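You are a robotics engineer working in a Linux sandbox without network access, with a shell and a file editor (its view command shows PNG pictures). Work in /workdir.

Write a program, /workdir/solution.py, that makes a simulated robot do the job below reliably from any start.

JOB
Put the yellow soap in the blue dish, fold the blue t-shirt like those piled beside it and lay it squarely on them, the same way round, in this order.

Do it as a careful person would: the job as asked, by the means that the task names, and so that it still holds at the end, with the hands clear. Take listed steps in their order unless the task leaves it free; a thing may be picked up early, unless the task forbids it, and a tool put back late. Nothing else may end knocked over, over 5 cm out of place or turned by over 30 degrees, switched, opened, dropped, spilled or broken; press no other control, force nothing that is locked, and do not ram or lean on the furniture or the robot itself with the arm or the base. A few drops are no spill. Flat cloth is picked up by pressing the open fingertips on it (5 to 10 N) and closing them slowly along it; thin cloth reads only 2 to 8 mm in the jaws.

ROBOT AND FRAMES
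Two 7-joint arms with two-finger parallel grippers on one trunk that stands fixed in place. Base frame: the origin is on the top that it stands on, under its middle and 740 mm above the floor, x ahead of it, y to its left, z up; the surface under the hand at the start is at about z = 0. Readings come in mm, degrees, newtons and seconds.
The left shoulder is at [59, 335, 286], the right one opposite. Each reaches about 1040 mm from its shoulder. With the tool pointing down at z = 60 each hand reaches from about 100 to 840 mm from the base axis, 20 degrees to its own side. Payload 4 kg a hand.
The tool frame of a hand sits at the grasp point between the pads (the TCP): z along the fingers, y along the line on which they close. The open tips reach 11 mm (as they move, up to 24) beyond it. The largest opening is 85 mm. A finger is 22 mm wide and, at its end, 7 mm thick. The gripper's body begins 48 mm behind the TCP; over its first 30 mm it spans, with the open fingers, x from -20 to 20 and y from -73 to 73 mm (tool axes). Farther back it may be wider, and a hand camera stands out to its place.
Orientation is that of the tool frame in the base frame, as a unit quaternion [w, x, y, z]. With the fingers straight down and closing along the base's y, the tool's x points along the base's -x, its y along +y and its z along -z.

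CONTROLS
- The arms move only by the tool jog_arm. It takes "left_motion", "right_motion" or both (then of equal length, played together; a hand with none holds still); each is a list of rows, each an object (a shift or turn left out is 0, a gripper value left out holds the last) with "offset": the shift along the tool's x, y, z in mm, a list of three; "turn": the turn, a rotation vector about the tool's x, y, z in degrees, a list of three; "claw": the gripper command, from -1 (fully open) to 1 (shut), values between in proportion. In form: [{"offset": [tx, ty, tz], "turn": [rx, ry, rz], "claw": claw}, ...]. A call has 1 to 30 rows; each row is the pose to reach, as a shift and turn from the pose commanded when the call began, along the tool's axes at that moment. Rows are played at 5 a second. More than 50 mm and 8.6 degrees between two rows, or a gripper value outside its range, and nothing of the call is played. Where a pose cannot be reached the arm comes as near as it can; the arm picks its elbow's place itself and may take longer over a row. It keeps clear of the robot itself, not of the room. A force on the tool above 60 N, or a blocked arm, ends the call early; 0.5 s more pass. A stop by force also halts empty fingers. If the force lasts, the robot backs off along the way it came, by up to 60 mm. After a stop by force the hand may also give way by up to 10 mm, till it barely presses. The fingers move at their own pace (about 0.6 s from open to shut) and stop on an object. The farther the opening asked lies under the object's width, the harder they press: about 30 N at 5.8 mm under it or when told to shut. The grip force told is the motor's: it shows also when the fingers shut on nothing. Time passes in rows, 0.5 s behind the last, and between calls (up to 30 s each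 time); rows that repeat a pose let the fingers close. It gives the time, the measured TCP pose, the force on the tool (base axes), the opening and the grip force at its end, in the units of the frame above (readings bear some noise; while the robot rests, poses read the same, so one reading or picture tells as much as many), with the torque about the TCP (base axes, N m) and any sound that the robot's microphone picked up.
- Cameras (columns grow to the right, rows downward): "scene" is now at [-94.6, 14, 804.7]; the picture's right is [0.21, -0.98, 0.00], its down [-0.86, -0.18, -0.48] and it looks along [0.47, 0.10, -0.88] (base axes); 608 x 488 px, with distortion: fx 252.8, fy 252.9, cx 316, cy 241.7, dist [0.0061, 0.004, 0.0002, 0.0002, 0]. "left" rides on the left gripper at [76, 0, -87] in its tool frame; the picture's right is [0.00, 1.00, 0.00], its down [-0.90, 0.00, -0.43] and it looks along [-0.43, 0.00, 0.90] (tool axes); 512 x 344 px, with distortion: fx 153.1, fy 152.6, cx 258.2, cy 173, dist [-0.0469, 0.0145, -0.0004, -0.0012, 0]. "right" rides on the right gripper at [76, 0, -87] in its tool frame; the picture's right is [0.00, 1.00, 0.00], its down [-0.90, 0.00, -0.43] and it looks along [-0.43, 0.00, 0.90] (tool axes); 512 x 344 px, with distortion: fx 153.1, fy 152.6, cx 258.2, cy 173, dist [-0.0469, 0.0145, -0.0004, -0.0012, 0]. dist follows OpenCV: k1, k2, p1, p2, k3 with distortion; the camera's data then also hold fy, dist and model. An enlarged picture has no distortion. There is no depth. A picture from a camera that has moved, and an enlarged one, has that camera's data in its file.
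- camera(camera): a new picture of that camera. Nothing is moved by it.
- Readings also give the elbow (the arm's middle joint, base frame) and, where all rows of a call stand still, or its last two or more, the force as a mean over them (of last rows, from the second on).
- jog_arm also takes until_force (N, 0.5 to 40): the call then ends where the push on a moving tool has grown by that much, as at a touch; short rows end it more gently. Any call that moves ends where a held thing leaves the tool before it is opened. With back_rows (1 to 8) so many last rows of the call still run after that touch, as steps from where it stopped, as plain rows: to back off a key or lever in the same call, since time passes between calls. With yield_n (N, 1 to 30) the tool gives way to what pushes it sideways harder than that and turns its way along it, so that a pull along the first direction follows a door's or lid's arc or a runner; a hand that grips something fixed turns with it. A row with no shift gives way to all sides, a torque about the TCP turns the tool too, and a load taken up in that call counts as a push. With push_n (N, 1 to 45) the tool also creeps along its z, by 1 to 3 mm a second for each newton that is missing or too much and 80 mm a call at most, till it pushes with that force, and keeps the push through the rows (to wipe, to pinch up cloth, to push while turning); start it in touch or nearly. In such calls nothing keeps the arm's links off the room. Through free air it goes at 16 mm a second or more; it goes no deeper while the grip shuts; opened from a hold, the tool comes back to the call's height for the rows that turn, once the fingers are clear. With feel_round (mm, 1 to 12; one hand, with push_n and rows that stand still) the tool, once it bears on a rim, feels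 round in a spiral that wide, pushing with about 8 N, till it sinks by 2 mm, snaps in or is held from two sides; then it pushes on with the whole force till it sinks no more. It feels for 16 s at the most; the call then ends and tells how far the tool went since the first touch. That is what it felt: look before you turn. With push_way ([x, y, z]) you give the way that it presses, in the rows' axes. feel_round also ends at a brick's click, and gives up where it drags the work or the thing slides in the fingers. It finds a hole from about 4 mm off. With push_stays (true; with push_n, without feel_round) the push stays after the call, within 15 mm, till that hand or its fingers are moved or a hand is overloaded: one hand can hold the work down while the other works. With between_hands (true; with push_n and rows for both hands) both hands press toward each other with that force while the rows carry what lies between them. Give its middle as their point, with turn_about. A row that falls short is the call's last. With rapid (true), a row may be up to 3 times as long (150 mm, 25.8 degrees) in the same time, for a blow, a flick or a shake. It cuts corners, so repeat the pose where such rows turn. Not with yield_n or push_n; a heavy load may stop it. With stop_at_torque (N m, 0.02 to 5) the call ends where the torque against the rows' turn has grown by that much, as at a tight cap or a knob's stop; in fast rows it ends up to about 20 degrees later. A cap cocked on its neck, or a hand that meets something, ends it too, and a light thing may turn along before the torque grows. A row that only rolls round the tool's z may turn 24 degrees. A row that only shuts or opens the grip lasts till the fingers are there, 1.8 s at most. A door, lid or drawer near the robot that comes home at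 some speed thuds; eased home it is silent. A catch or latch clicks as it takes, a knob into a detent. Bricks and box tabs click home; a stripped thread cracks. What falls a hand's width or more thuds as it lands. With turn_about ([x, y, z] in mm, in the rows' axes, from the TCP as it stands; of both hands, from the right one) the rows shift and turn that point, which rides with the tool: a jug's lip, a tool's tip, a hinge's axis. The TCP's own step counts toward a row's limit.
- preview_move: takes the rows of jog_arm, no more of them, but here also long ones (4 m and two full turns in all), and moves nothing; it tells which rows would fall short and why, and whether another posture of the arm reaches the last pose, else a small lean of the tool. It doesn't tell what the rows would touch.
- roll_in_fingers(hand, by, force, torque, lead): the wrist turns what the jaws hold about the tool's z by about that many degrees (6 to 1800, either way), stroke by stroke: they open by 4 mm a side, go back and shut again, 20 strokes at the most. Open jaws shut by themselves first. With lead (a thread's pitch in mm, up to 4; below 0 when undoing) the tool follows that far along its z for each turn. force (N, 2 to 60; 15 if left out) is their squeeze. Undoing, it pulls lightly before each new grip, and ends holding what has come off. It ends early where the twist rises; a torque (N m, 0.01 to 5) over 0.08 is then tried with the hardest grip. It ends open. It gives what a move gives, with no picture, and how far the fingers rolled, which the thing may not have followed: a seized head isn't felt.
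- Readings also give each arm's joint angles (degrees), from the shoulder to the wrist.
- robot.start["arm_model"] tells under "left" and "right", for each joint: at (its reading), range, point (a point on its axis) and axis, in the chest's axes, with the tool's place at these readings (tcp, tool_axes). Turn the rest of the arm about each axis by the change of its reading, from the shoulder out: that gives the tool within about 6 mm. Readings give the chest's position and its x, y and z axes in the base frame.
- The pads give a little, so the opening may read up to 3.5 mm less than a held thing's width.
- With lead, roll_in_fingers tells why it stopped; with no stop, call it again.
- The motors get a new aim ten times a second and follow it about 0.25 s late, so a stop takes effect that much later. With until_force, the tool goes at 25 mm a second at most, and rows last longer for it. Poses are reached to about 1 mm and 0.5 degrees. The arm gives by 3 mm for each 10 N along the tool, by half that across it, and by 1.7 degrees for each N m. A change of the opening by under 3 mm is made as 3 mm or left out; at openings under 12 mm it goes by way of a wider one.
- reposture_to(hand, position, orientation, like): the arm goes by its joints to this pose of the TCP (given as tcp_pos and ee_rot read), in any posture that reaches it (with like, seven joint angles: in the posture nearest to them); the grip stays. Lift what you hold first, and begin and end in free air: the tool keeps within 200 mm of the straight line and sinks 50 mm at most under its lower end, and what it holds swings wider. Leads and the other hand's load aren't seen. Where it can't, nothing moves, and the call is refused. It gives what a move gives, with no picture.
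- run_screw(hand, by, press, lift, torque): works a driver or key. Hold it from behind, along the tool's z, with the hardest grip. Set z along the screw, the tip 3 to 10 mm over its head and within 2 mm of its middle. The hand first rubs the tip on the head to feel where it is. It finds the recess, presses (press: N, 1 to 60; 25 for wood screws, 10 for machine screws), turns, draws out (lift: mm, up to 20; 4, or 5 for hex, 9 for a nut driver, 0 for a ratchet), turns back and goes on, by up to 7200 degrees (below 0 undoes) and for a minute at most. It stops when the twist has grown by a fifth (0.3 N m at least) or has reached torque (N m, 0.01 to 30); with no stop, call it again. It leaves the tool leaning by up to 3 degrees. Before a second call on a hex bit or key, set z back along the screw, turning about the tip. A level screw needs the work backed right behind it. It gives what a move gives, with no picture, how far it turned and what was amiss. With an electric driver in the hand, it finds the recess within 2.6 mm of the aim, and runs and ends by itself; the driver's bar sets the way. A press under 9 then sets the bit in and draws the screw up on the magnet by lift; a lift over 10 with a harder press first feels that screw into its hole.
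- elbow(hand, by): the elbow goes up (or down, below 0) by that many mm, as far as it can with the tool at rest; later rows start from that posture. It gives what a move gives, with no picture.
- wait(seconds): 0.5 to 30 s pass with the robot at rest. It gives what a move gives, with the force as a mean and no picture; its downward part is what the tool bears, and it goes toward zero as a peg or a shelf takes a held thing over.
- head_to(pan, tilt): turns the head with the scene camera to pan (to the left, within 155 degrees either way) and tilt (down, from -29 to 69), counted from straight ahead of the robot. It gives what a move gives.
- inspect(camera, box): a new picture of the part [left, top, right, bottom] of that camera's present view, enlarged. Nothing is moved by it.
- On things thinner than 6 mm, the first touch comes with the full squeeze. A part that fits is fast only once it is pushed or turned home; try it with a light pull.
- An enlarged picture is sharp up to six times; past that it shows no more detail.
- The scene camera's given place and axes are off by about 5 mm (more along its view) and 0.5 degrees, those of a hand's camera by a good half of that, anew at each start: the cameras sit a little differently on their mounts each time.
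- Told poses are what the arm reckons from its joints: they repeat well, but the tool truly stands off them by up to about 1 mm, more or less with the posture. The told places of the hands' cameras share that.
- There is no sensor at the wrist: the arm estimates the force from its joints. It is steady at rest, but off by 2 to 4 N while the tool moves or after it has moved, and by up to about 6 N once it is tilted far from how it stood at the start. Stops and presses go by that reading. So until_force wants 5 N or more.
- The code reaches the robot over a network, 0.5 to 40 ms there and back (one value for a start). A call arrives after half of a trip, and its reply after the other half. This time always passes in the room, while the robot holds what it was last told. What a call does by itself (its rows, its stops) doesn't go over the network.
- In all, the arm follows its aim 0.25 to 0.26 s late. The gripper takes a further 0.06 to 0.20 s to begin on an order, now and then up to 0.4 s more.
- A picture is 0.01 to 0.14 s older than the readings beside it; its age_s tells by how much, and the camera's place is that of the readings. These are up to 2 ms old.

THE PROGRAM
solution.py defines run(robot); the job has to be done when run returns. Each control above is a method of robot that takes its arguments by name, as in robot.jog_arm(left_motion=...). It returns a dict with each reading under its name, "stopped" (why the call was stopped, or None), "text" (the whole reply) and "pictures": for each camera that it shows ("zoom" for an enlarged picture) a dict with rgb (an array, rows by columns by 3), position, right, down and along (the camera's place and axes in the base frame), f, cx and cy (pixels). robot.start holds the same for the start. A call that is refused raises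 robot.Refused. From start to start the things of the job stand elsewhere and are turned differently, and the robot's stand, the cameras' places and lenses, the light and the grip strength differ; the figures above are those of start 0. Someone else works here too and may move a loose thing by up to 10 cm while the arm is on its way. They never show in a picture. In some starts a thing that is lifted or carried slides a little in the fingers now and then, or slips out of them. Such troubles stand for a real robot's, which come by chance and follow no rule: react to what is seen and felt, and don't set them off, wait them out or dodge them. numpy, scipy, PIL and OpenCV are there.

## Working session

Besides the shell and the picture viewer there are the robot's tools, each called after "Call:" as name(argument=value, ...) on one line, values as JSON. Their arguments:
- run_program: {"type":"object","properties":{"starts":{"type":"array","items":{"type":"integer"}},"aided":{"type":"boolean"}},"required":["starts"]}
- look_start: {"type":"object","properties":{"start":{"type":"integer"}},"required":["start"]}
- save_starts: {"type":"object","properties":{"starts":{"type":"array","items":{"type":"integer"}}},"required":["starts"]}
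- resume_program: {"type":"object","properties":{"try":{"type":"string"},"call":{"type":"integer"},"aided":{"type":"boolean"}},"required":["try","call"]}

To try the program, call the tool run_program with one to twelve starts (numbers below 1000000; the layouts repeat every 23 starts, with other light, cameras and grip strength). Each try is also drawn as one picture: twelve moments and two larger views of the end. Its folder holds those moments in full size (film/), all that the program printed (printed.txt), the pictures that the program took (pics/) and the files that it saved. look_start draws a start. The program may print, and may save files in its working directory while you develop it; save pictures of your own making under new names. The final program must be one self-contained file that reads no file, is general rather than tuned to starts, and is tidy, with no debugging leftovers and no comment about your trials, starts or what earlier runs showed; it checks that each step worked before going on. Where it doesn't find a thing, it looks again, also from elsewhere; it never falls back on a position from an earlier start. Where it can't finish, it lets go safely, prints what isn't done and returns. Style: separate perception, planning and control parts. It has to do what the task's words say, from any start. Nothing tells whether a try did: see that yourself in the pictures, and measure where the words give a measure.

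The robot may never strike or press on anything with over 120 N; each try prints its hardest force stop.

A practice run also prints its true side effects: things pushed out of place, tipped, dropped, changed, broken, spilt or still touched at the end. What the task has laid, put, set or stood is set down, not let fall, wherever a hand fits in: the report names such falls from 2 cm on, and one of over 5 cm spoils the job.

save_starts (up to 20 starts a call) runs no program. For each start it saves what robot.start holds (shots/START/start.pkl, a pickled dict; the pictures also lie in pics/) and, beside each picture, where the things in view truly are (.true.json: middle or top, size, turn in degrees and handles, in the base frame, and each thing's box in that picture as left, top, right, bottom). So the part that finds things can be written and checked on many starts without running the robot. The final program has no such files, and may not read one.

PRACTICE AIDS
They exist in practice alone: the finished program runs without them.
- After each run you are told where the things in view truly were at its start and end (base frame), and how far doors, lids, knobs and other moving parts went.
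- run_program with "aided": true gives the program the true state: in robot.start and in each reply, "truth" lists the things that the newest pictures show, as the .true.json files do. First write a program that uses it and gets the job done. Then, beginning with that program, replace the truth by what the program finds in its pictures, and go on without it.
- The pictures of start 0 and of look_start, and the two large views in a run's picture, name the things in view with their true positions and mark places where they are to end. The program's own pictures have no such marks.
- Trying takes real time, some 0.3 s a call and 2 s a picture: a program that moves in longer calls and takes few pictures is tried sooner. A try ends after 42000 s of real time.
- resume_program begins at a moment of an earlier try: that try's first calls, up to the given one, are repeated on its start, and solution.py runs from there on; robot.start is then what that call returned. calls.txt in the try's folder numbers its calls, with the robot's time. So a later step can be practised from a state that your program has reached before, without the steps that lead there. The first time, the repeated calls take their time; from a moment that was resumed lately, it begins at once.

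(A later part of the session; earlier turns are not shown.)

```bash
cd /workdir; cat src/a_geometry.py src/b_perception.py
```

```text
"""Put the soap in the dish, fold the t-shirt and lay it on the pile.

The parts, in order: geometry, perception, planning, control, and the steps of the job.
Lengths are in mm and angles in degrees, in the base frame; the table top is z = 0.
"""
import contextlib
import itertools
import math
from dataclasses import dataclass, replace

import cv2
import numpy as np
from scipy.spatial.transform import Rotation

HANDS = ('left', 'right')
SIDE = {'left': 1, 'right': -1}
OTHER = {'left': 'right', 'right': 'left'}
FULL_OPENING = 85.0


class Failure(Exception):
    """A step of the job cannot be done."""


# ======================================================================== geometry

UP = np.array([0.0, 0.0, 1.0])


def flat(point):
    return np.array([point[0], point[1], 0.0])


def unit(vector):
    return np.asarray(vector, float) / np.linalg.norm(vector)


def heading(angle):
    return np.array([math.cos(math.radians(angle)), math.sin(math.radians(angle)), 0.0])


def azimuth(vector):
    return math.degrees(math.atan2(vector[1], vector[0]))


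def wrap(angle, period=360.0):
    return (angle + period / 2) % period - period / 2


def turn(axis, angle):
    return Rotation.from_rotvec(np.asarray(axis, float) * angle, degrees=True)


@dataclass
class Frame:
    """Axes on the table: u runs along the yaw and v to the left of it."""
    origin: np.ndarray
    yaw: float

    @property
    def along(self):
        return heading(self.yaw)

    @property
    def across(self):
        return heading(self.yaw + 90)

    def point(self, u, v, z=0.0):
        return flat(self.origin) + u * self.along + v * self.across + z * UP

    def local(self, points):
        return (np.asarray(points)[..., :2] - self.origin[:2]) @ np.array([self.along[:2], self.across[:2]]).T

    def extents(self, points):
        """The least and the greatest (u, v) of the points."""
        return np.percentile(self.local(points), [0, 100], axis=0)


@dataclass
class Box(Frame):
    """A rectangle about the origin, with the height of its top."""
    length: float = 0.0
    width: float = 0.0
    top: float = 0.0

    def outside(self, points):
        """How far the points lie outside the rectangle; negative inside it."""
        return (np.abs(self.local(points)) - [self.length / 2, self.width / 2]).max(axis=-1)

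    def facing(self, yaw):
        """The same rectangle, its axis reversed if that brings it nearer to this yaw."""
        return replace(self, yaw=yaw + wrap(self.yaw - yaw, 180))


@dataclass
class Pose:
    """A pose of the TCP, with the opening to ask for (None keeps the last)."""
    position: np.ndarray
    rotation: Rotation
    opening: float = None

    def shifted(self, shift, opening=None):
        return Pose(self.position + shift, self.rotation, self.opening if opening is None else opening)

    def angle_to(self, other):
        return math.degrees((self.rotation.inv() * other.rotation).magnitude())

    def flipped(self):
        """The same grip with the two fingers exchanged."""
        return replace(self, rotation=self.rotation * turn(UP, 180))


def fingertip_pose(tip, closing, opening, pointing=-UP):
    """The pose that has the middle of the fingertips at `tip`, closing along `closing`."""
    x = unit(np.cross(closing, pointing))
    rotation = Rotation.from_matrix(np.array([x, np.cross(pointing, x), pointing]).T)
    beyond_tcp = 24.3 - 13.3 * (opening / FULL_OPENING) ** 2.2
    return Pose(tip - beyond_tcp * pointing, rotation, opening)


def in_steps(starts, paths, step, step_turn=8.0):
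    """Cut the hands' paths (equally many poses each) into rows that are played together."""
    rows = {hand: [] for hand in paths}
    now = dict(starts)
    for goals in zip(*paths.values()):
        legs = {hand: (goal, goal.position - now[hand].position,
                       (now[hand].rotation.inv() * goal.rotation).as_rotvec(degrees=True))
                for hand, goal in zip(paths, goals)}
        count = max(1, *(math.ceil(max(np.linalg.norm(shift) / step, np.linalg.norm(twist) / step_turn))
                         for _, shift, twist in legs.values()))
        for hand, (goal, shift, twist) in legs.items():
            rows[hand] += [Pose(now[hand].position + shift * k / count,
                                now[hand].rotation * turn(twist, k / count), goal.opening)
                           for k in range(1, count + 1)]
            now[hand] = goal
    return rows


# ======================================================================== perception

CELL = 2.0
VIEW_REACH = 560.0
ABOVE_FINGERS, WHOLE_PICTURE = 0.12, 0.9
RED = 0.14
SOAP_TOP, DISH_TOP, PACKET_TOP, PILE_GUESS, PILE_EDGE = 26.0, 18.0, 20.0, 40.0, 10.0
CORNER_MARGIN, CUFF_MARGIN = 20.0, 42.0
EDGE_TOLERANCE, STICKING_OUT = 25.0, 15.0


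def disc(radius):
    size = 2 * round(radius / CELL) + 1
    return cv2.getStructuringElement(cv2.MORPH_ELLIPSE, (size, size))


def grow(mask, radius):
    return cv2.dilate(mask.astype(np.uint8), disc(radius)) > 0


def drop_thin(mask, radius):
    return cv2.morphologyEx(mask.astype(np.uint8), cv2.MORPH_OPEN, disc(radius)) > 0


@dataclass
class Patch:
    """A connected part of a top view: its cells, its outline on the table, and whether all of it is in view."""
    mask: np.ndarray
    outline: np.ndarray
    whole: bool

    @property
    def area(self):
        return self.mask.sum() * CELL ** 2

    def box(self, top=0.0):
        """The smallest rectangle round it, with the long side as its axis."""
        centre, (length, width), yaw = cv2.minAreaRect(self.outline.astype(np.float32))
        if length < width:
            length, width, yaw = width, length, yaw + 90
        return Box(flat(centre), yaw, length + CELL, width + CELL, top)


@dataclass
class Sighting:
    box: Box
    patch: Patch
    view: 'TopView'


class TopView:
    """A picture laid on a level plane, without the robot's own parts: the balls, and the rows below `free_to`."""

    def __init__(self, picture, balls, height, free_to=ABOVE_FINGERS):
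        self.picture, self.balls, self.height, self.free_to = picture, balls, height, free_to
        camera = np.asarray(picture['position'], float)
        self.corner = camera[:2] - VIEW_REACH
        steps = np.arange(0, 2 * VIEW_REACH, CELL)
        self.cells = np.stack(np.meshgrid(steps, steps), axis=-1) + self.corner
        rays = np.dstack([self.cells, np.full(self.cells.shape[:2], height)]) - camera
        depth = np.maximum(rays @ picture['along'], 1.0)
        x, y = rays @ picture['right'] / depth, rays @ picture['down'] / depth
        k1, k2, p1, p2, k3 = picture['dist']
        r2 = x * x + y * y
        radial = 1 + r2 * (k1 + r2 * (k2 + r2 * k3))
        column = picture['cx'] + picture['f'] * (x * radial + 2 * p1 * x * y + p2 * (r2 + 2 * x * x))
        row = picture['cy'] + picture['fy'] * (y * radial + p1 * (r2 + 2 * y * y) + 2 * p2 * x * y)
        seen = ((r2 < 4) & (y < free_to) & (row >= 0) & (column >= 0)
                & (column <= picture['rgb'].shape[1] - 1)).astype(np.uint8)
        for ball, radius in balls:
            if ball[2] < camera[2] - 2 * radius:
                scale = (camera[2] - height) / (camera[2] - ball[2])
                centre = (camera[:2] + (ball - camera)[:2] * scale - self.corner) / CELL
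                cv2.circle(seen, tuple(round(c) for c in centre), round(radius * scale / CELL), 0, -1)
        self.seen = cv2.copyMakeBorder(seen[1:-1, 1:-1], 1, 1, 1, 1, cv2.BORDER_CONSTANT, value=0) > 0
        smooth = cv2.GaussianBlur(picture['rgb'].astype(np.float32), (0, 0), 0.7) + 4
        self.red, self.green, self.blue = cv2.split(cv2.remap(
            smooth, np.float32(column), np.float32(row), cv2.INTER_LINEAR, borderMode=cv2.BORDER_REPLICATE))
        self.greenness, self.blueness = np.log(self.green / self.red), np.log(self.blue / self.red)
        self.redness = self.blueness - 2 * self.greenness

    def at(self, height):
        return TopView(self.picture, self.balls, height, self.free_to)

    def patches(self, mask, least_area):
        """The connected parts of the mask with their holes filled, the largest first."""
        contours, _ = cv2.findContours((mask & self.seen).astype(np.uint8), cv2.RETR_EXTERNAL, cv2.CHAIN_APPROX_NONE)
        unseen, found = grow(~self.seen, 4), []
        for contour in sorted(contours, key=cv2.contourArea, reverse=True):
            if cv2.contourArea(contour) * CELL ** 2 >= least_area:
                filled = cv2.drawContours(np.zeros(mask.shape, np.uint8), [contour], -1, 1, -1) > 0
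                found.append(Patch(filled, contour[:, 0] * CELL + self.corner, not (filled & unseen).any()))
        return found

    def sharpen(self, patch, feature, margin=8.0):
        """Move the outline to where the feature is halfway between the patch and its surroundings."""
        near = grow(patch.mask, margin)
        around = grow(near, 10) & ~near & self.seen
        if not around.any():
            return patch
        level = (np.median(feature[patch.mask]) + np.median(feature[around])) / 2
        core = ~grow(~patch.mask, margin)
        return (self.patches(drop_thin(core | near & (feature > level), 2), patch.area / 3) or [patch])[0]


def fit_box(patch, yaw, top=0.0):
    """The rectangle along whose sides most of the outline runs, starting from about this yaw."""
    points = patch.outline
    for _ in range(4):
        frame = Frame(flat(points.mean(axis=0)), yaw)
        local = frame.local(points)
        low, high = np.percentile(local, [4, 96], axis=0)
        middle, half = (low + high) / 2, (high - low) / 2
        sides, slopes, weights = np.zeros((2, 2)), [], []
        for axis, end in itertools.product((0, 1), (0, 1)):
            run, level = local[:, 1 - axis] - middle[1 - axis], local[:, axis]
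            on_side = (np.abs(run) < 0.8 * half[1 - axis]) & ((level > middle[axis]) == end)
            run, level = run[on_side], level[on_side]
            slope, sides[axis, end] = fit_line(run, level)
            slopes.append(slope if axis else -slope)
            weights.append(half[1 - axis] ** 2 / (2 + np.std(level - slope * run) ** 2))
        yaw += math.degrees(np.average(slopes, weights=weights))
    return Box(frame.point(*sides.mean(axis=1)), frame.yaw, *(sides[:, 1] - sides[:, 0] + CELL), top)


def fit_packet(patch, yaw):
    """The rectangle of a folded shirt, its axis the one of its four that is nearest to this yaw."""
    return fit_box(patch, yaw + wrap(patch.box().yaw - yaw, 90), PACKET_TOP)


def fit_line(x, y):
    """Slope and intercept of a line that outliers hardly move."""
    if len(np.unique(x)) < 3:
        raise Failure('an edge could not be made out')
    weights = np.ones(len(x))
    for _ in range(8):
        slope, intercept = np.polyfit(x, y, 1, w=weights)
        weights = 1 / np.sqrt(np.maximum(np.abs(y - slope * x - intercept), 1.0))
    return slope, intercept


def find_pile(view):
    """The pile's top shirt; its axis runs from the collar to the folded edge, next to which the print lies."""
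    for patch in view.patches(drop_thin(view.redness > RED, 4), 12000):
        level = np.percentile(view.redness[patch.mask], 60)
        hull = cv2.convexHull(np.argwhere(patch.mask)[:, ::-1].astype(np.int32))
        filled = cv2.fillConvexPoly(np.zeros(patch.mask.shape, np.uint8), hull, 1) > 0
        patch = view.patches(filled, 0)[0]
        box = patch.box()
        if not (130 < box.width and box.length < 330 and patch.area > 0.7 * box.length * box.width):
            continue
        print_cells = view.cells[drop_thin(filled & (view.redness < 0.2 * level), 14)]
        if len(print_cells) * CELL ** 2 > 1200:
            to_print = azimuth(print_cells.mean(axis=0) - box.origin[:2])
            return Sighting(fit_box(patch, to_print + wrap(box.yaw - to_print, 90), view.height), patch, view)
    return None


def find_dish(view):
    """The small, deep blue thing. What lies in it makes it paler."""
    for least in (0.1, 0.4):
        blue = (view.blueness > least) & (view.greenness > least / 2) & (view.blue > 30)
        for patch in view.patches(drop_thin(blue, 2), 1500):
            box = patch.box()
            deep_blue = (view.blueness[patch.mask] > 0.5).sum() * CELL ** 2 > 200
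            if 55 < box.width and box.length < 190 and (deep_blue or patch.whole):
                patch = view.sharpen(patch, view.blue - view.red)
                return Sighting(patch.box(view.height), patch, view)
    return None


def find_soap(view):
    """The pale yellow bar, brighter than its surroundings. It is preferred to a shine in the dish, which is bluer."""
    pale = (view.greenness > -0.19) & (view.blueness < 0.02) & (view.green > np.median(view.green[view.seen]))
    bars = []
    for patch in view.patches(drop_thin(pale, 10), 1500):
        patch = view.sharpen(patch, view.green + view.red - np.maximum(4 * (view.blue - view.red), 0), 4)
        box, around = patch.box(view.height), grow(patch.mask, 24) & ~grow(patch.mask, 8) & view.seen
        if (25 < box.width < 72 and 45 < box.length < 115 and patch.area > 0.64 * box.length * box.width
                and around.any() and np.median(view.red[around]) < 0.87 * np.median(view.red[patch.mask])):
            bars.append(Sighting(box, patch, view))
    return min(bars, key=lambda bar: (not bar.patch.whole, np.median(view.blueness[bar.patch.mask])), default=None)


def soap_lies_in(dish):
    """Whether the bar shows inside the sighted dish, clear of its rim."""
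    soap = find_soap(dish.view.at(SOAP_TOP))
    return soap is not None and dish.box.outside(soap.patch.outline).max() < -2


def dish_is_at(view, dish):
    """Whether as much of the dish as is in view lies where it is expected."""
    free = view.seen & ~grow((view.greenness > -0.19) & (view.blueness < 0.2), 4)
    expected, blue = free & (dish.outside(view.cells) < 0), free & (view.blueness > 0.2) & (view.greenness > 0.1)
    blue &= dish.outside(view.cells) < 25
    return expected.sum() * CELL ** 2 > 2500 and (expected & blue).sum() > 0.78 * (expected | blue).sum()


def cloth_patch(view):
    """The light blue cloth."""
    bluish = (view.greenness > -0.04) & (view.blueness > -0.04) & view.seen
    if not bluish.any():
        return None
    bright = view.green > 0.4 * np.percentile(view.green[bluish], 80)
    patches = [patch for patch in view.patches(drop_thin(bluish & bright, 4), 15000)
               if np.median(view.blueness[patch.mask]) > 0.0]
    return view.sharpen(patches[0], np.where(bright, view.blue - view.red, -255), 6) if patches else None


def find_cloth(view):
    patch = cloth_patch(view)
    if patch is None:
        return None
    low, high = patch.outline.min(axis=0), patch.outline.max(axis=0)
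    return Sighting(Box(flat((low + high) / 2), 0.0, *(high - low)), patch, view)


@dataclass
class Edge:
    """A point on the cloth's edge, and the way out across it."""
    point: np.ndarray
    outward: np.ndarray


def mirror_axis(outline):
    """The yaw from the collar to the hem of a shirt that lies open."""
    points = outline[::6] - outline[::6].mean(axis=0)

    def mismatch(yaw):
        local = Frame(np.zeros(3), yaw).local(points)
        local[:, 1] -= (local[:, 1].min() + local[:, 1].max()) / 2
        return np.linalg.norm(local[:, None] - local * [1, -1], axis=-1).min(axis=1).mean()

    yaw = min(np.arange(0.0, 180, 3), key=mismatch)
    local = Frame(np.zeros(3), yaw).local(points)
    sleeves = local[[local[:, 1].argmin(), local[:, 1].argmax()], 0].mean()
    return wrap(yaw + (180 if sleeves > (local[:, 0].min() + local[:, 0].max()) / 2 else 0))


def side_edge(outline, frame, side):
    """The straight edge on this side (1 is left) of the body's lower half: a point on it near the hem, and its yaw."""
    u, v = frame.local(outline).T
    hem = np.percentile(u, 95)
    lower = (u < hem - 30) & (u > hem - 0.5 * (hem - u.min()))
    on_edge = lower & (side * (v - v[lower].mean()) > 0)
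    slope, level = fit_line(u[on_edge] - hem, v[on_edge])
    return Frame(frame.point(hem, level + side * CELL / 2), frame.yaw + math.degrees(math.atan(slope)))


def end_of(outline, frame, v, end=1):
    """The u at which the cloth ends ahead (or behind, with end = -1) on the line v."""
    local = frame.local(outline)
    nearest = np.abs(local[:, 1] - v)
    levels = end * local[nearest < nearest.min() + 10, 0]
    return end * (np.median(levels[levels > levels.max() - 20]) + CELL / 2)


def find_hem_corner(outline, yaw, side):
    """The side edge next to the hem."""
    edge = side_edge(outline, Frame(np.zeros(3), yaw), side)
    return Edge(edge.point(end_of(outline, edge, -side * 25) - CORNER_MARGIN, 0), side * edge.across)


def find_cuff(outline, yaw, side):
    """The cuff next to its upper corner, if a sleeve stands out on this side."""
    edge = side_edge(outline, Frame(np.zeros(3), yaw), side)
    local = edge.local(outline)
    tip = local[np.argmax(side * local[:, 1])]
    distance = np.linalg.norm(local - tip, axis=1)
    cuff, top = (local[(distance > 20) & (distance < 85) & (way * (local[:, 0] - tip[0]) > 5)] for way in (1, -1))
    if side * tip[1] < 40 or min(len(cuff), len(top)) < 10:
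        return None
    (slope, level), (top_slope, top_level) = fit_line(*cuff.T), fit_line(*top.T)
    corner = np.clip((top_level - level) / (slope - top_slope), tip[0] - 20, tip[0] + 20)
    along = unit(edge.along + slope * edge.across)
    return Edge(edge.point(corner, level + slope * corner + side * CELL / 2) + CUFF_MARGIN * along,
                side * np.cross(UP, along))


def find_swing(before, after, strip):
    """The angle by which the strip has swung about its hem between two views; 0 if its two edges do not agree.

    The edges are compared a quarter of the length from the collar, which is two thirds of it from the hands.
    """
    edges = []
    for patch, side in itertools.product(map(cloth_patch, (before, after)), (1, -1)):
        if patch is None:
            return 0.0
        u, v = strip.local(patch.outline).T
        on_edge = (np.abs(u - u.min() - strip.length / 4) < 45) & (np.abs(side * v - strip.width / 2) < 40)
        if on_edge.sum() < 30:
            return 0.0
        edges.append(v[on_edge].mean())
    shifts = np.subtract(edges[2:], edges[:2])
    return -math.degrees(shifts.mean() / (strip.length * 2 / 3)) if np.ptp(shifts) < 14 else 0.0


def shows_print(packet, shirt):
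    """Whether the shirt's print lies on top, in the half ahead of the packet's middle."""
    view, mask = shirt.view, shirt.patch.mask
    cells = view.cells[drop_thin(mask & (view.blueness < np.median(view.blueness[mask]) - 0.2), 14)]
    return len(cells) * CELL ** 2 > 1200 and packet.local(cells.mean(axis=0))[0] > 0


def find_fault(shirt, pile):
    """What keeps the sighted shirt from lying neatly on the pile as it was sighted before, or None."""
    packet, outline = fit_packet(shirt.patch, pile.box.yaw), shirt.patch.outline
    if not shows_print(packet, shirt):
        return 'it does not lie the same way round as the others'
    if max(abs(packet.length - pile.box.length), abs(packet.width - pile.box.width)) > EDGE_TOLERANCE:
        return 'its size is not that of the others'
    if np.abs(pile.box.extents(outline) - pile.box.extents(pile.patch.outline)).max() > EDGE_TOLERANCE:
        return 'its edges are off those of the pile'
    without_collar = outline[packet.local(outline)[:, 0] > -packet.length / 2]
    return 'a part of it sticks out' if packet.outside(without_collar).max() > STICKING_OUT else None
```

```bash
cd /workdir; cat src/c_arms.py src/d_plans.py
```

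```text
# ======================================================================== planning: the arms

UPPER_ARM, FOREARM, HAND_LENGTH = 420.8, 314.3, 309.6
CAMERA_OFFSET = np.array([76.0, 0.0, -87.0])
GRIPPER_BALLS = np.array([[0, 25, -65], [0, -25, -65], [76, 0, -95], [55, 0, -155], [0, 0, 0]])
BALL_RADII = np.array([50.0] * 5 + [46] * 8 + [42] * 7 + [44] * 5 + [40, 40, 32, 36, 22])
COLUMN, LINKS, WRIST_ON, CAMERA_BALLS = slice(0, 5), slice(5, 25), slice(20, None), slice(27, 29)
MAST, MAST_RADIUS = np.array([-30.0, 0.0]), 40.0
BACK_LIMIT = -150.0
SWIVELS = (-70, -50, -30, -10, 10, 30, 50, 70)
LIMIT_WEIGHTS = np.array([2, 3, 2, 8, 2, 3, 2])
TRAVEL_HEIGHT, SAFE_ROOM = 120.0, 20.0


def axis_turn(axis, angle):
    x, y, z = axis
    cross = np.array([[0, -z, y], [z, 0, -x], [-y, x, 0]])
    return np.eye(3) + math.sin(angle) * cross + (1 - math.cos(angle)) * cross @ cross


def euler_zyz(matrix, sign):
    return (math.atan2(sign * matrix[1, 2], sign * matrix[0, 2]), sign * math.acos(np.clip(matrix[2, 2], -1, 1)),
            math.atan2(sign * matrix[2, 1], -sign * matrix[2, 0]))


class Arm:
    """One arm's kinematics, and its shape as a string of balls."""

    def __init__(self, start, hand):
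        model = start['arm_model'][hand]
        axes, chest = np.array(start['chest axes'], float).T, np.array(start['chest position'], float)
        self.at, self.range = np.array(model['at']), np.array(model['range'])
        self.points = np.array(model['point']) @ axes.T + chest
        self.axes = np.array([unit(axes @ axis) for axis in model['axis']])
        self.tcp, self.tool = axes @ model['tcp'] + chest, axes @ np.array(model['tool_axes']).T
        self.shoulder = flat(self.points[0]) + UP * self.points[1][2]

    def forward(self, joints):
        """The TCP, the tool's axes, and a point and the axis of each joint."""
        rotation, shift, points, axes = np.eye(3), np.zeros(3), [], []
        for point, axis, angle in zip(self.points, self.axes, np.radians(joints - self.at)):
            points.append(rotation @ point + shift)
            axes.append(rotation @ axis)
            step = axis_turn(axis, angle)
            shift, rotation = shift + rotation @ (point - step @ point), rotation @ step
        return rotation @ self.tcp + shift, rotation @ self.tool, np.array(points), np.array(axes)

    def solve(self, joints, pose):
        """The joint angles for the pose that are nearest to the given ones, and whether they reach it."""
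        joints, goal = np.array(joints, float), pose.rotation.as_matrix()
        for _ in range(12):
            tcp, tool, points, axes = self.forward(joints)
            error = np.r_[(pose.position - tcp) / 300, Rotation.from_matrix(goal @ tool.T).as_rotvec()]
            if np.abs(error).max() < 1e-3:
                return joints, True
            jacobian = np.vstack([np.cross(axes, tcp - points).T / 300, axes.T])
            step = jacobian.T @ np.linalg.solve(jacobian @ jacobian.T + 1e-4 * np.eye(6), error)
            joints += np.degrees(step * min(1, 0.3 / np.abs(step).max()))
        return joints, False

    def posture(self, pose, swivel):
        """Joint angles for the pose, the elbow swung outward from straight up by `swivel`."""
        sense, tool = -self.axes[0][2], pose.rotation.as_matrix()
        to_wrist = pose.position - tool[:, 2] * HAND_LENGTH - self.shoulder
        line, span = unit(to_wrist), np.clip(np.linalg.norm(to_wrist), 200, UPPER_ARM + FOREARM - 1)
        bend = turn(line, -sense * swivel).apply(unit(UP - line * line[2]))
        ahead = (UPPER_ARM ** 2 - FOREARM ** 2 + span ** 2) / (2 * span)
        upper = (line * ahead + bend * math.sqrt(UPPER_ARM ** 2 - ahead ** 2)) / UPPER_ARM
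        fore = (line * span - upper * UPPER_ARM) / FOREARM
        hinge = unit(np.cross(upper, fore))
        q1, q2, q3 = euler_zyz(np.c_[np.cross(hinge, upper), hinge, upper], 1 if upper[:2] @ line[:2] > -0.25 else -1)
        wrist = np.c_[np.cross(hinge, fore), hinge, fore].T @ tool @ np.diag([-1.0, -1, 1])
        q5, q6, q7 = euler_zyz(wrist, 1 if abs(euler_zyz(wrist, 1)[0]) <= 1.7 else -1)
        q4 = math.acos(np.clip(upper @ fore, -1, 1))
        return self.solve(np.degrees([-sense * q1, q2, sense * q3, q4, sense * q5, q6, sense * q7]), pose)[0]

    def balls(self, joints):
        tcp, tool, points, _ = self.forward(joints)
        shoulder, elbow, wrist = points[1], points[3], points[5]
        return np.vstack([np.linspace(flat(shoulder), shoulder, 5), np.linspace(shoulder, elbow, 9)[1:],
                          np.linspace(elbow, wrist, 9)[1:-1], np.linspace(wrist, tcp - 110 * tool[:, 2], 5),
                          tcp + GRIPPER_BALLS @ tool.T])

    def sweep(self, joints, path):
        """Follow the path from these joint angles as the arm's controller would. Gives None where it cannot."""
        track, room = [], math.inf
        for pose in path:
            joints, reached = self.solve(joints, pose)
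            track.append(joints)
            to_limit = np.minimum(joints - self.range[:, 0], self.range[:, 1] - joints) * LIMIT_WEIGHTS
            room = min(room, to_limit.min())
            if room < -40 or not reached:
                return None
        balls = np.array([self.balls(joints) for joints in track])
        return Sweep(path, track, balls, min(room, room_around(balls)))

    def trip(self, joints, pose, goal):
        """The way to the start of the goal's sweep. The posture is changed on arrival, or first if that is safer."""
        path = self.swing(pose, goal.path[0])
        trips = []
        for known, order in ((joints, 1), (goal.joints[0], -1)):
            if sweep := self.sweep(known, path[::order]):
                track = sweep.joints[::order]
                changes = np.vstack([np.linspace(joints, track[0], 5), np.linspace(track[-1], goal.joints[0], 5)])
                balls = np.concatenate([sweep.balls, [self.balls(between) for between in changes]])
                trips.append(Sweep(path, track, balls, min(sweep.room, room_around(balls))))
                if trips[-1].room > SAFE_ROOM:
                    break
        blind = Sweep(path, [joints], np.array([self.balls(joints), goal.balls[0]]), -math.inf)
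        return max(trips, key=lambda trip: trip.room, default=blind)

    def polar(self, pose):
        """A pose as radius, azimuth and height about the shoulder, the tool's spin, and its lean (a vector)."""
        offset = pose.position - flat(self.shoulder)
        local = turn(UP, -azimuth(offset)) * pose.rotation
        fingers = local.apply(UP)
        lean = np.cross(-UP, fingers)
        lean *= math.degrees(math.acos(np.clip(-fingers[2], -1, 1))) / max(np.linalg.norm(lean), 1e-9)
        spin = azimuth((turn(lean, -1) * local).apply([1, 0, 0]))
        return np.r_[np.linalg.norm(offset[:2]), azimuth(offset), offset[2], spin, lean]

    def swing(self, start, goal):
        """A way through the air, round the shoulder, that keeps the last joint within its range."""
        first, last = self.polar(start), self.polar(goal)
        count = 2 + int(np.abs((last - first) / [38, 4.5, 38, 7, 7, 7, 7]).max())
        return [Pose(flat(self.shoulder) + radius * heading(angle) + max(height, TRAVEL_HEIGHT) * UP,
                     turn(UP, angle) * turn(lean, 1) * turn(UP, spin) * turn([1, 0, 0], 180), goal.opening)
                for radius, angle, height, spin, *lean in np.linspace(first, last, count)] + [goal]


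@dataclass
class Sweep:
    """A path, the joint angles and balls along it, and the least room left on the way."""
    path: list
    joints: list
    balls: np.ndarray
    room: float


def gap(first, second, first_part=slice(None), second_part=slice(None)):
    """The least room between two strings of balls, moment by moment."""
    distance = np.linalg.norm(first[..., first_part, None, :] - second[..., None, second_part, :], axis=-1)
    return (distance - BALL_RADII[first_part, None] - BALL_RADII[second_part]).min()


def room_around(balls):
    """The least room that an arm leaves to the table, the wall behind it, the head's mast and its own column."""
    to_mast = np.linalg.norm(balls[..., :2] - MAST, axis=-1) - BALL_RADII - MAST_RADIUS
    to_table, to_wall = balls[..., 2] - BALL_RADII, balls[..., 0] - BALL_RADII - BACK_LIMIT
    return min(to_mast.min(), to_wall.min(), to_table[:, LINKS].min(), to_table[:, CAMERA_BALLS].min(),
               gap(balls, balls, COLUMN, WRIST_ON))


def choose_postures(arms, joints, paths, may_flip=True):
    """For paths that are played together, the finger order and elbow of each arm that leave the most room."""
    options = []
    for hand, path in in_steps({hand: path[0] for hand, path in paths.items()}, paths, 60.0, 12.0).items():
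        arm = arms[hand]
        ways = [path, [pose.flipped() for pose in path]] if may_flip else [path]
        options.append([(sweep, 0.1 * abs(swivel - 10) + 0.03 * np.abs(sweep.joints[0] - joints[hand]).max())
                        for way in ways if abs(arm.polar(way[0])[3]) < 150
                        for swivel in SWIVELS if (sweep := arm.sweep(arm.posture(way[0], swivel), way))])
    best, best_score, best_room = None, -math.inf, -math.inf
    for (first, first_cost), (second, second_cost) in itertools.product(*options):
        room = min(first.room, second.room, gap(first.balls, second.balls))
        score = min(room, 60) - first_cost - second_cost
        if score > best_score:
            best, best_score, best_room = dict(zip(paths, (first, second))), score, room
    return best, best_room


def choose_trips(arms, joints, poses, sweeps):
    """The arms' ways to the starts of their sweeps, in the better order, and the room left between the arms."""
    trips = {hand: arms[hand].trip(joints[hand], poses[hand], sweeps[hand]) for hand in HANDS}
    rooms = {(first, second): min(gap(trips[first].balls, arms[second].balls(joints[second])),
                                  gap(trips[second].balls, sweeps[first].balls[0]))
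             for first, second in itertools.permutations(HANDS)}
    order = max(rooms, key=rooms.get)
    room = min(rooms[order], *(trip.room + SAFE_ROOM for trip in trips.values()))
    return {hand: trips[hand] for hand in order}, room


def camera_pose(arm, spot, height, facing=None):
    """The pose that has the hand's camera at this height, with the spot in the middle of its free view."""
    ahead = heading(azimuth(spot - arm.shoulder) if facing is None else facing)
    position = flat(spot) + (0.08 * height - CAMERA_OFFSET[0]) * ahead + (height + CAMERA_OFFSET[2]) * UP
    return Pose(position, turn(UP, azimuth(ahead)) * turn([1, 0, 0], 180), FULL_OPENING)


def rest_pose(arm):
    return camera_pose(arm, flat(arm.shoulder) + [380, 0.35 * arm.shoulder[1], 0], 320)


# ======================================================================== planning: the moves

@dataclass(frozen=True)
class Pinch:
    """How an edge of cloth is taken and put down."""
    opening: float      # of the fingers as they come down astride the edge
    inset: float        # of the inner finger from the edge
    thickness: float    # of the cloth under the inner finger
    tilt: float         # of the fingers, so that the outer one reaches the table and catches every layer
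    landing: float      # height of the fingertips over the support when they let go
    pitch: float        # of the fingers, back toward the cloth, when they let go
    release: tuple      # way ahead, rise and opening: the trailing finger lays the edge flat and leaves


WIPE = ((0, 0, 0), (0, 0, 16), (12, 0, 40), (45, 0, 40), (35, 20, 40), (35, 85, 40))
SLIP_OUT = ((0, 0, 0), (0, 0, 16), (12, 3, 40), (20, 10, 40), (45, 12, 40), (38, 30, 40), (38, 85, 40))
SIDE_PINCH = Pinch(opening=40, inset=28, thickness=3, tilt=4.5, landing=12, pitch=0, release=WIPE)
HEM_PINCH = Pinch(opening=52, inset=38, thickness=7, tilt=7, landing=24, pitch=0, release=WIPE)
PACKET_PINCH = Pinch(opening=54, inset=38, thickness=10, tilt=0, landing=18, pitch=30, release=SLIP_OUT)
HOVER = 100.0
SPREAD, HEM_TAPER, SHOULDER_TAPER = 4.0, 1.6, 2.5
HEM_MARGIN, COLLAR_ROOM, HANDS_APART = 30.0, 128.0, 142.0
PACKET_MARGIN, PACKET_STUB, PACKET_LEAN, PACKET_DRAG = 36.0, 22.0, 28.0, 4.0
LAY_RISE, LAY_BULGE, LAY_CREEP = 15.0, 1.3, 4.0
PAST_COLUMN, OVER_PILE = 250.0, 30.0


@dataclass
class ClothPath:
    """One hand's poses for each stage of a move of cloth."""
    reach: list
    pinch: list
    lift: list
    carry: list
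    release: list

    def outline(self):
        return self.reach + self.lift + self.carry + self.release


def descent(touch):
    return [touch.shifted(HOVER * UP), touch.shifted(20 * UP), touch]


def edge_grip(edge, outward, pinch, fingers=-UP):
    """Come down astride the edge, and close slowly toward the inner finger."""
    lower_corner, tilt = 11 * np.linalg.norm(fingers[:2]), turn(np.cross(UP, outward), pinch.tilt)
    middle = flat(edge) + outward * (pinch.opening / 2 - pinch.inset) + (pinch.thickness + 2 + lower_corner) * UP
    touch = fingertip_pose(middle, tilt.apply(outward), pinch.opening, tilt.apply(fingers))
    openings = [pinch.opening, *np.linspace(pinch.opening, 13, round((pinch.opening - 9) / 4)), 0, 0, 0]
    shifts = np.linspace(0, pinch.opening / 2 - 2, len(openings) + 1)[1:]
    return descent(touch), [touch.shifted(-outward * shift, opening) for shift, opening in zip(shifts, openings)]


def plan_flap(edge, outward, crease, toward_flap, pinch, drag):
    """Take the edge, pull the cloth by `drag`, and lay the edge down at its mirror image across the crease."""
    reach, closing = edge_grip(edge, outward, pinch)
    held = flat(edge) - outward * pinch.inset + drag
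    radius = (held - drag - crease) @ toward_flap
    swing = 2 * wrap(azimuth(toward_flap) - azimuth(outward))
    lift = [fingertip_pose(held + shift + (pinch.thickness + 7) * UP, outward, 0) for shift in (-drag, 0)]
    carry = []
    for share in np.linspace(0, 1, 7)[1:]:
        cos, sin = math.cos(share * math.pi), math.sin(share * math.pi)
        slack = radius / (abs(cos) ** 1.3 + abs(sin) ** 1.3) ** (1 / 1.3)
        tip = held + toward_flap * (slack * cos - radius) + (pinch.landing + 0.9 * slack * sin) * UP
        back = turn(UP, swing * share).apply(outward)
        pitch = turn(np.cross(back, UP), pinch.pitch * share)
        carry.append(fingertip_pose(tip, pitch.apply(back), 0, pitch.apply(-UP)))
    release = [carry[-1].shifted(rise * UP - ahead * toward_flap, opening) for ahead, rise, opening in pinch.release]
    return ClothPath(reach, closing, lift, carry, release)


def plan_side_fold(hem_corner, cuff, crease, side, drag):
    """The hand on that side takes the hem's corner, and the other one reaches across for the sleeve.

    What lies folded already is left alone. The crease slants inward at both ends, which spread when the shirt hangs.
    """
    near = 'left' if side * crease.across[1] > 0 else 'right'
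    paths = {}
    for hand, edge, slant in ((near, hem_corner, -HEM_TAPER), (OTHER[near], cuff, SHOULDER_TAPER)):
        outward = heading(crease.yaw + side * (90 + slant))
        if edge and (edge.point - crease.origin) @ outward > SIDE_PINCH.inset + 10:
            paths[hand] = plan_flap(edge.point, edge.outward, crease.origin, outward, SIDE_PINCH, drag)
    return paths


def plan_hem_fold(strip, outline, swing=0.0):
    """Both hands take the hem, draw the collar away from the robot, and lay the hem on it.

    `swing` is the angle by which the strip has turned about the hands in being drawn.
    """
    collar, held = strip.local(outline)[:, 0].min(), strip.length / 2 - HEM_PINCH.inset
    drag = max(COLLAR_ROOM - strip.point(collar, 0)[0], 10) * strip.along
    swung = Frame(strip.point(held, 0), strip.yaw + swing)
    paths = {}
    for hand in HANDS:
        v = SIDE[hand] * max(strip.width / 2 - HEM_MARGIN, HANDS_APART / 2)
        hem = end_of(outline, strip, v)
        crease = swung.point((hem + collar) / 2 - held, v)
        paths[hand] = plan_flap(strip.point(hem, v), strip.along, crease, swung.along, HEM_PINCH, drag)
    return paths


def plan_turn(packet, goal, angle):
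    """Open fingers come down on the packet's middle, and slide it to the goal as they turn."""
    touch = fingertip_pose(packet.point(0, 0, packet.top), packet.across, FULL_OPENING)
    slide = [Pose(touch.position + flat(goal - packet.origin) * share, turn(UP, angle * share) * touch.rotation)
             for share in np.linspace(0, 1, 7)[1:]]
    return ClothPath(descent(touch), [], [], [touch] * 5 + slide, [slide[-1].shifted(HOVER * UP)])


def finger_way(frame, lean, pitch):
    """Fingers leaned from straight down toward the frame's left, and pitched toward its back."""
    lean, pitch = np.radians(lean), np.radians(pitch)
    return (np.multiply.outer(np.sin(lean), frame.across) - np.multiply.outer(np.cos(lean) * np.sin(pitch), frame.along)
            - np.multiply.outer(np.cos(lean) * np.cos(pitch), UP))


def reaching_pose(arms, hand, tip, frame, lean, pitch):
    """The hold on an edge across the frame that is nearest to this lean and pitch and within the arm's reach."""
    leans, pitches = (grid.ravel() for grid in np.meshgrid(np.arange(-74, 76, 2.0), np.arange(-50, 82, 2.0)))
    ways = finger_way(frame, leans, pitches)
    wrists = tip - (HAND_LENGTH + 24) * ways
    shoulder, other_column = arms[hand].shoulder, arms[OTHER[hand]].shoulder[:2]
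    span = np.linalg.norm(wrists - shoulder, axis=1)
    links = np.concatenate([np.linspace(tip - 90 * ways, wrists, 6), np.linspace(wrists, shoulder, 12)])
    to_column = np.linalg.norm(links[..., :2] - other_column, axis=-1).min(axis=0)
    lack = np.maximum([span - (UPPER_ARM + FOREARM - 25), 290 - span, 135 - to_column, tip[2] + 90 - wrists[:, 2]], 0)
    best = np.argmin(200 * lack.sum(axis=0) + (leans - lean) ** 2 + 0.4 * (pitches - pitch) ** 2)
    return fingertip_pose(tip, -turn(frame.across, pitches[best]).apply(frame.along), 0, ways[best])


def plan_lay(arms, hand, packet, outline, pile):
    """Lift the packet by the folded edge at its back, and lay it on the pile from the collar on.

    That turns it over. The hand that is farther from the pile leans, to reach past the other arm. Where it cannot
    pitch back as it should, it rises as it opens, so that its trailing finger does not drag the fold along.
    """
    pinch, pile_side = PACKET_PINCH, np.sign(pile.origin[1])
    lean = 0.0 if SIDE[hand] == pile_side else pile_side * PACKET_LEAN
    v = SIDE[hand] * (packet.width / 2 - PACKET_MARGIN)
    edge, hang = end_of(outline, packet, v, -1), packet.length - PACKET_STUB
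    high, low = pile.top + hang + 35, pile.top + pinch.landing + 11 * math.sin(math.radians(abs(lean)))
    first, last = -packet.length / 2 - PACKET_DRAG - LAY_CREEP, packet.length / 2 - PACKET_STUB - LAY_CREEP
    past_column = Frame(flat(arms['left'].shoulder) * [1, pile_side, 0] + [PAST_COLUMN, 0, 0],
                        packet.yaw + wrap(pile.yaw - packet.yaw) / 2)

    def held(frame, u, z, pitch=0.0):
        return reaching_pose(arms, hand, frame.point(u, v, z), frame, lean, pitch)

    reach, closing = edge_grip(packet.point(edge, v), -packet.along, pinch, finger_way(packet, lean, 0))
    lift, *carry = [held(packet, edge + pinch.inset + hang * ahead, z)
                    for ahead, z in ((0, 30), (0.15, 30 + 0.45 * hang), (0.3, 30 + 0.85 * hang), (0.3, high))]
    carry += [held(past_column, 0, high), held(pile, OVER_PILE, high), *[held(pile, first, high)] * 7]
    for share in np.linspace(0, 1, 7):
        height = pile.top + (low - pile.top) * share + (hang + LAY_RISE) * (1 - share ** LAY_BULGE)
        carry.append(held(pile, first + (last - first) * share, height, pinch.pitch * share))
    pitch_lost = math.sin(math.radians(pinch.pitch)) - carry[-1].rotation.apply([0, 1, 0])[2]
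    release = [replace(held(pile, last + ahead, low + rise + pitch_lost * opening / 2, pinch.pitch), opening=opening)
               for ahead, rise, opening in pinch.release]
    return ClothPath(reach, closing, [lift], carry, release)


SOAP_GRIP_HEIGHT, SOAP_LIFT = 6.0, 46.0


def soap_hold(box, height, width):
    """The hold on a bar of this width that lies as the box does, with the fingertips at this height."""
    return replace(fingertip_pose(box.point(0, 0, height), -box.across, width), opening=0)


def soap_lift(soap, dish, pile):
    """How far to lift the bar: little, but enough for the things on the way."""
    passes_pile = pile.outside(np.linspace(soap.origin, dish.origin, 20)).min() < soap.length / 2 + 15
    return max(SOAP_LIFT, passes_pile * (pile.top + 12))
```

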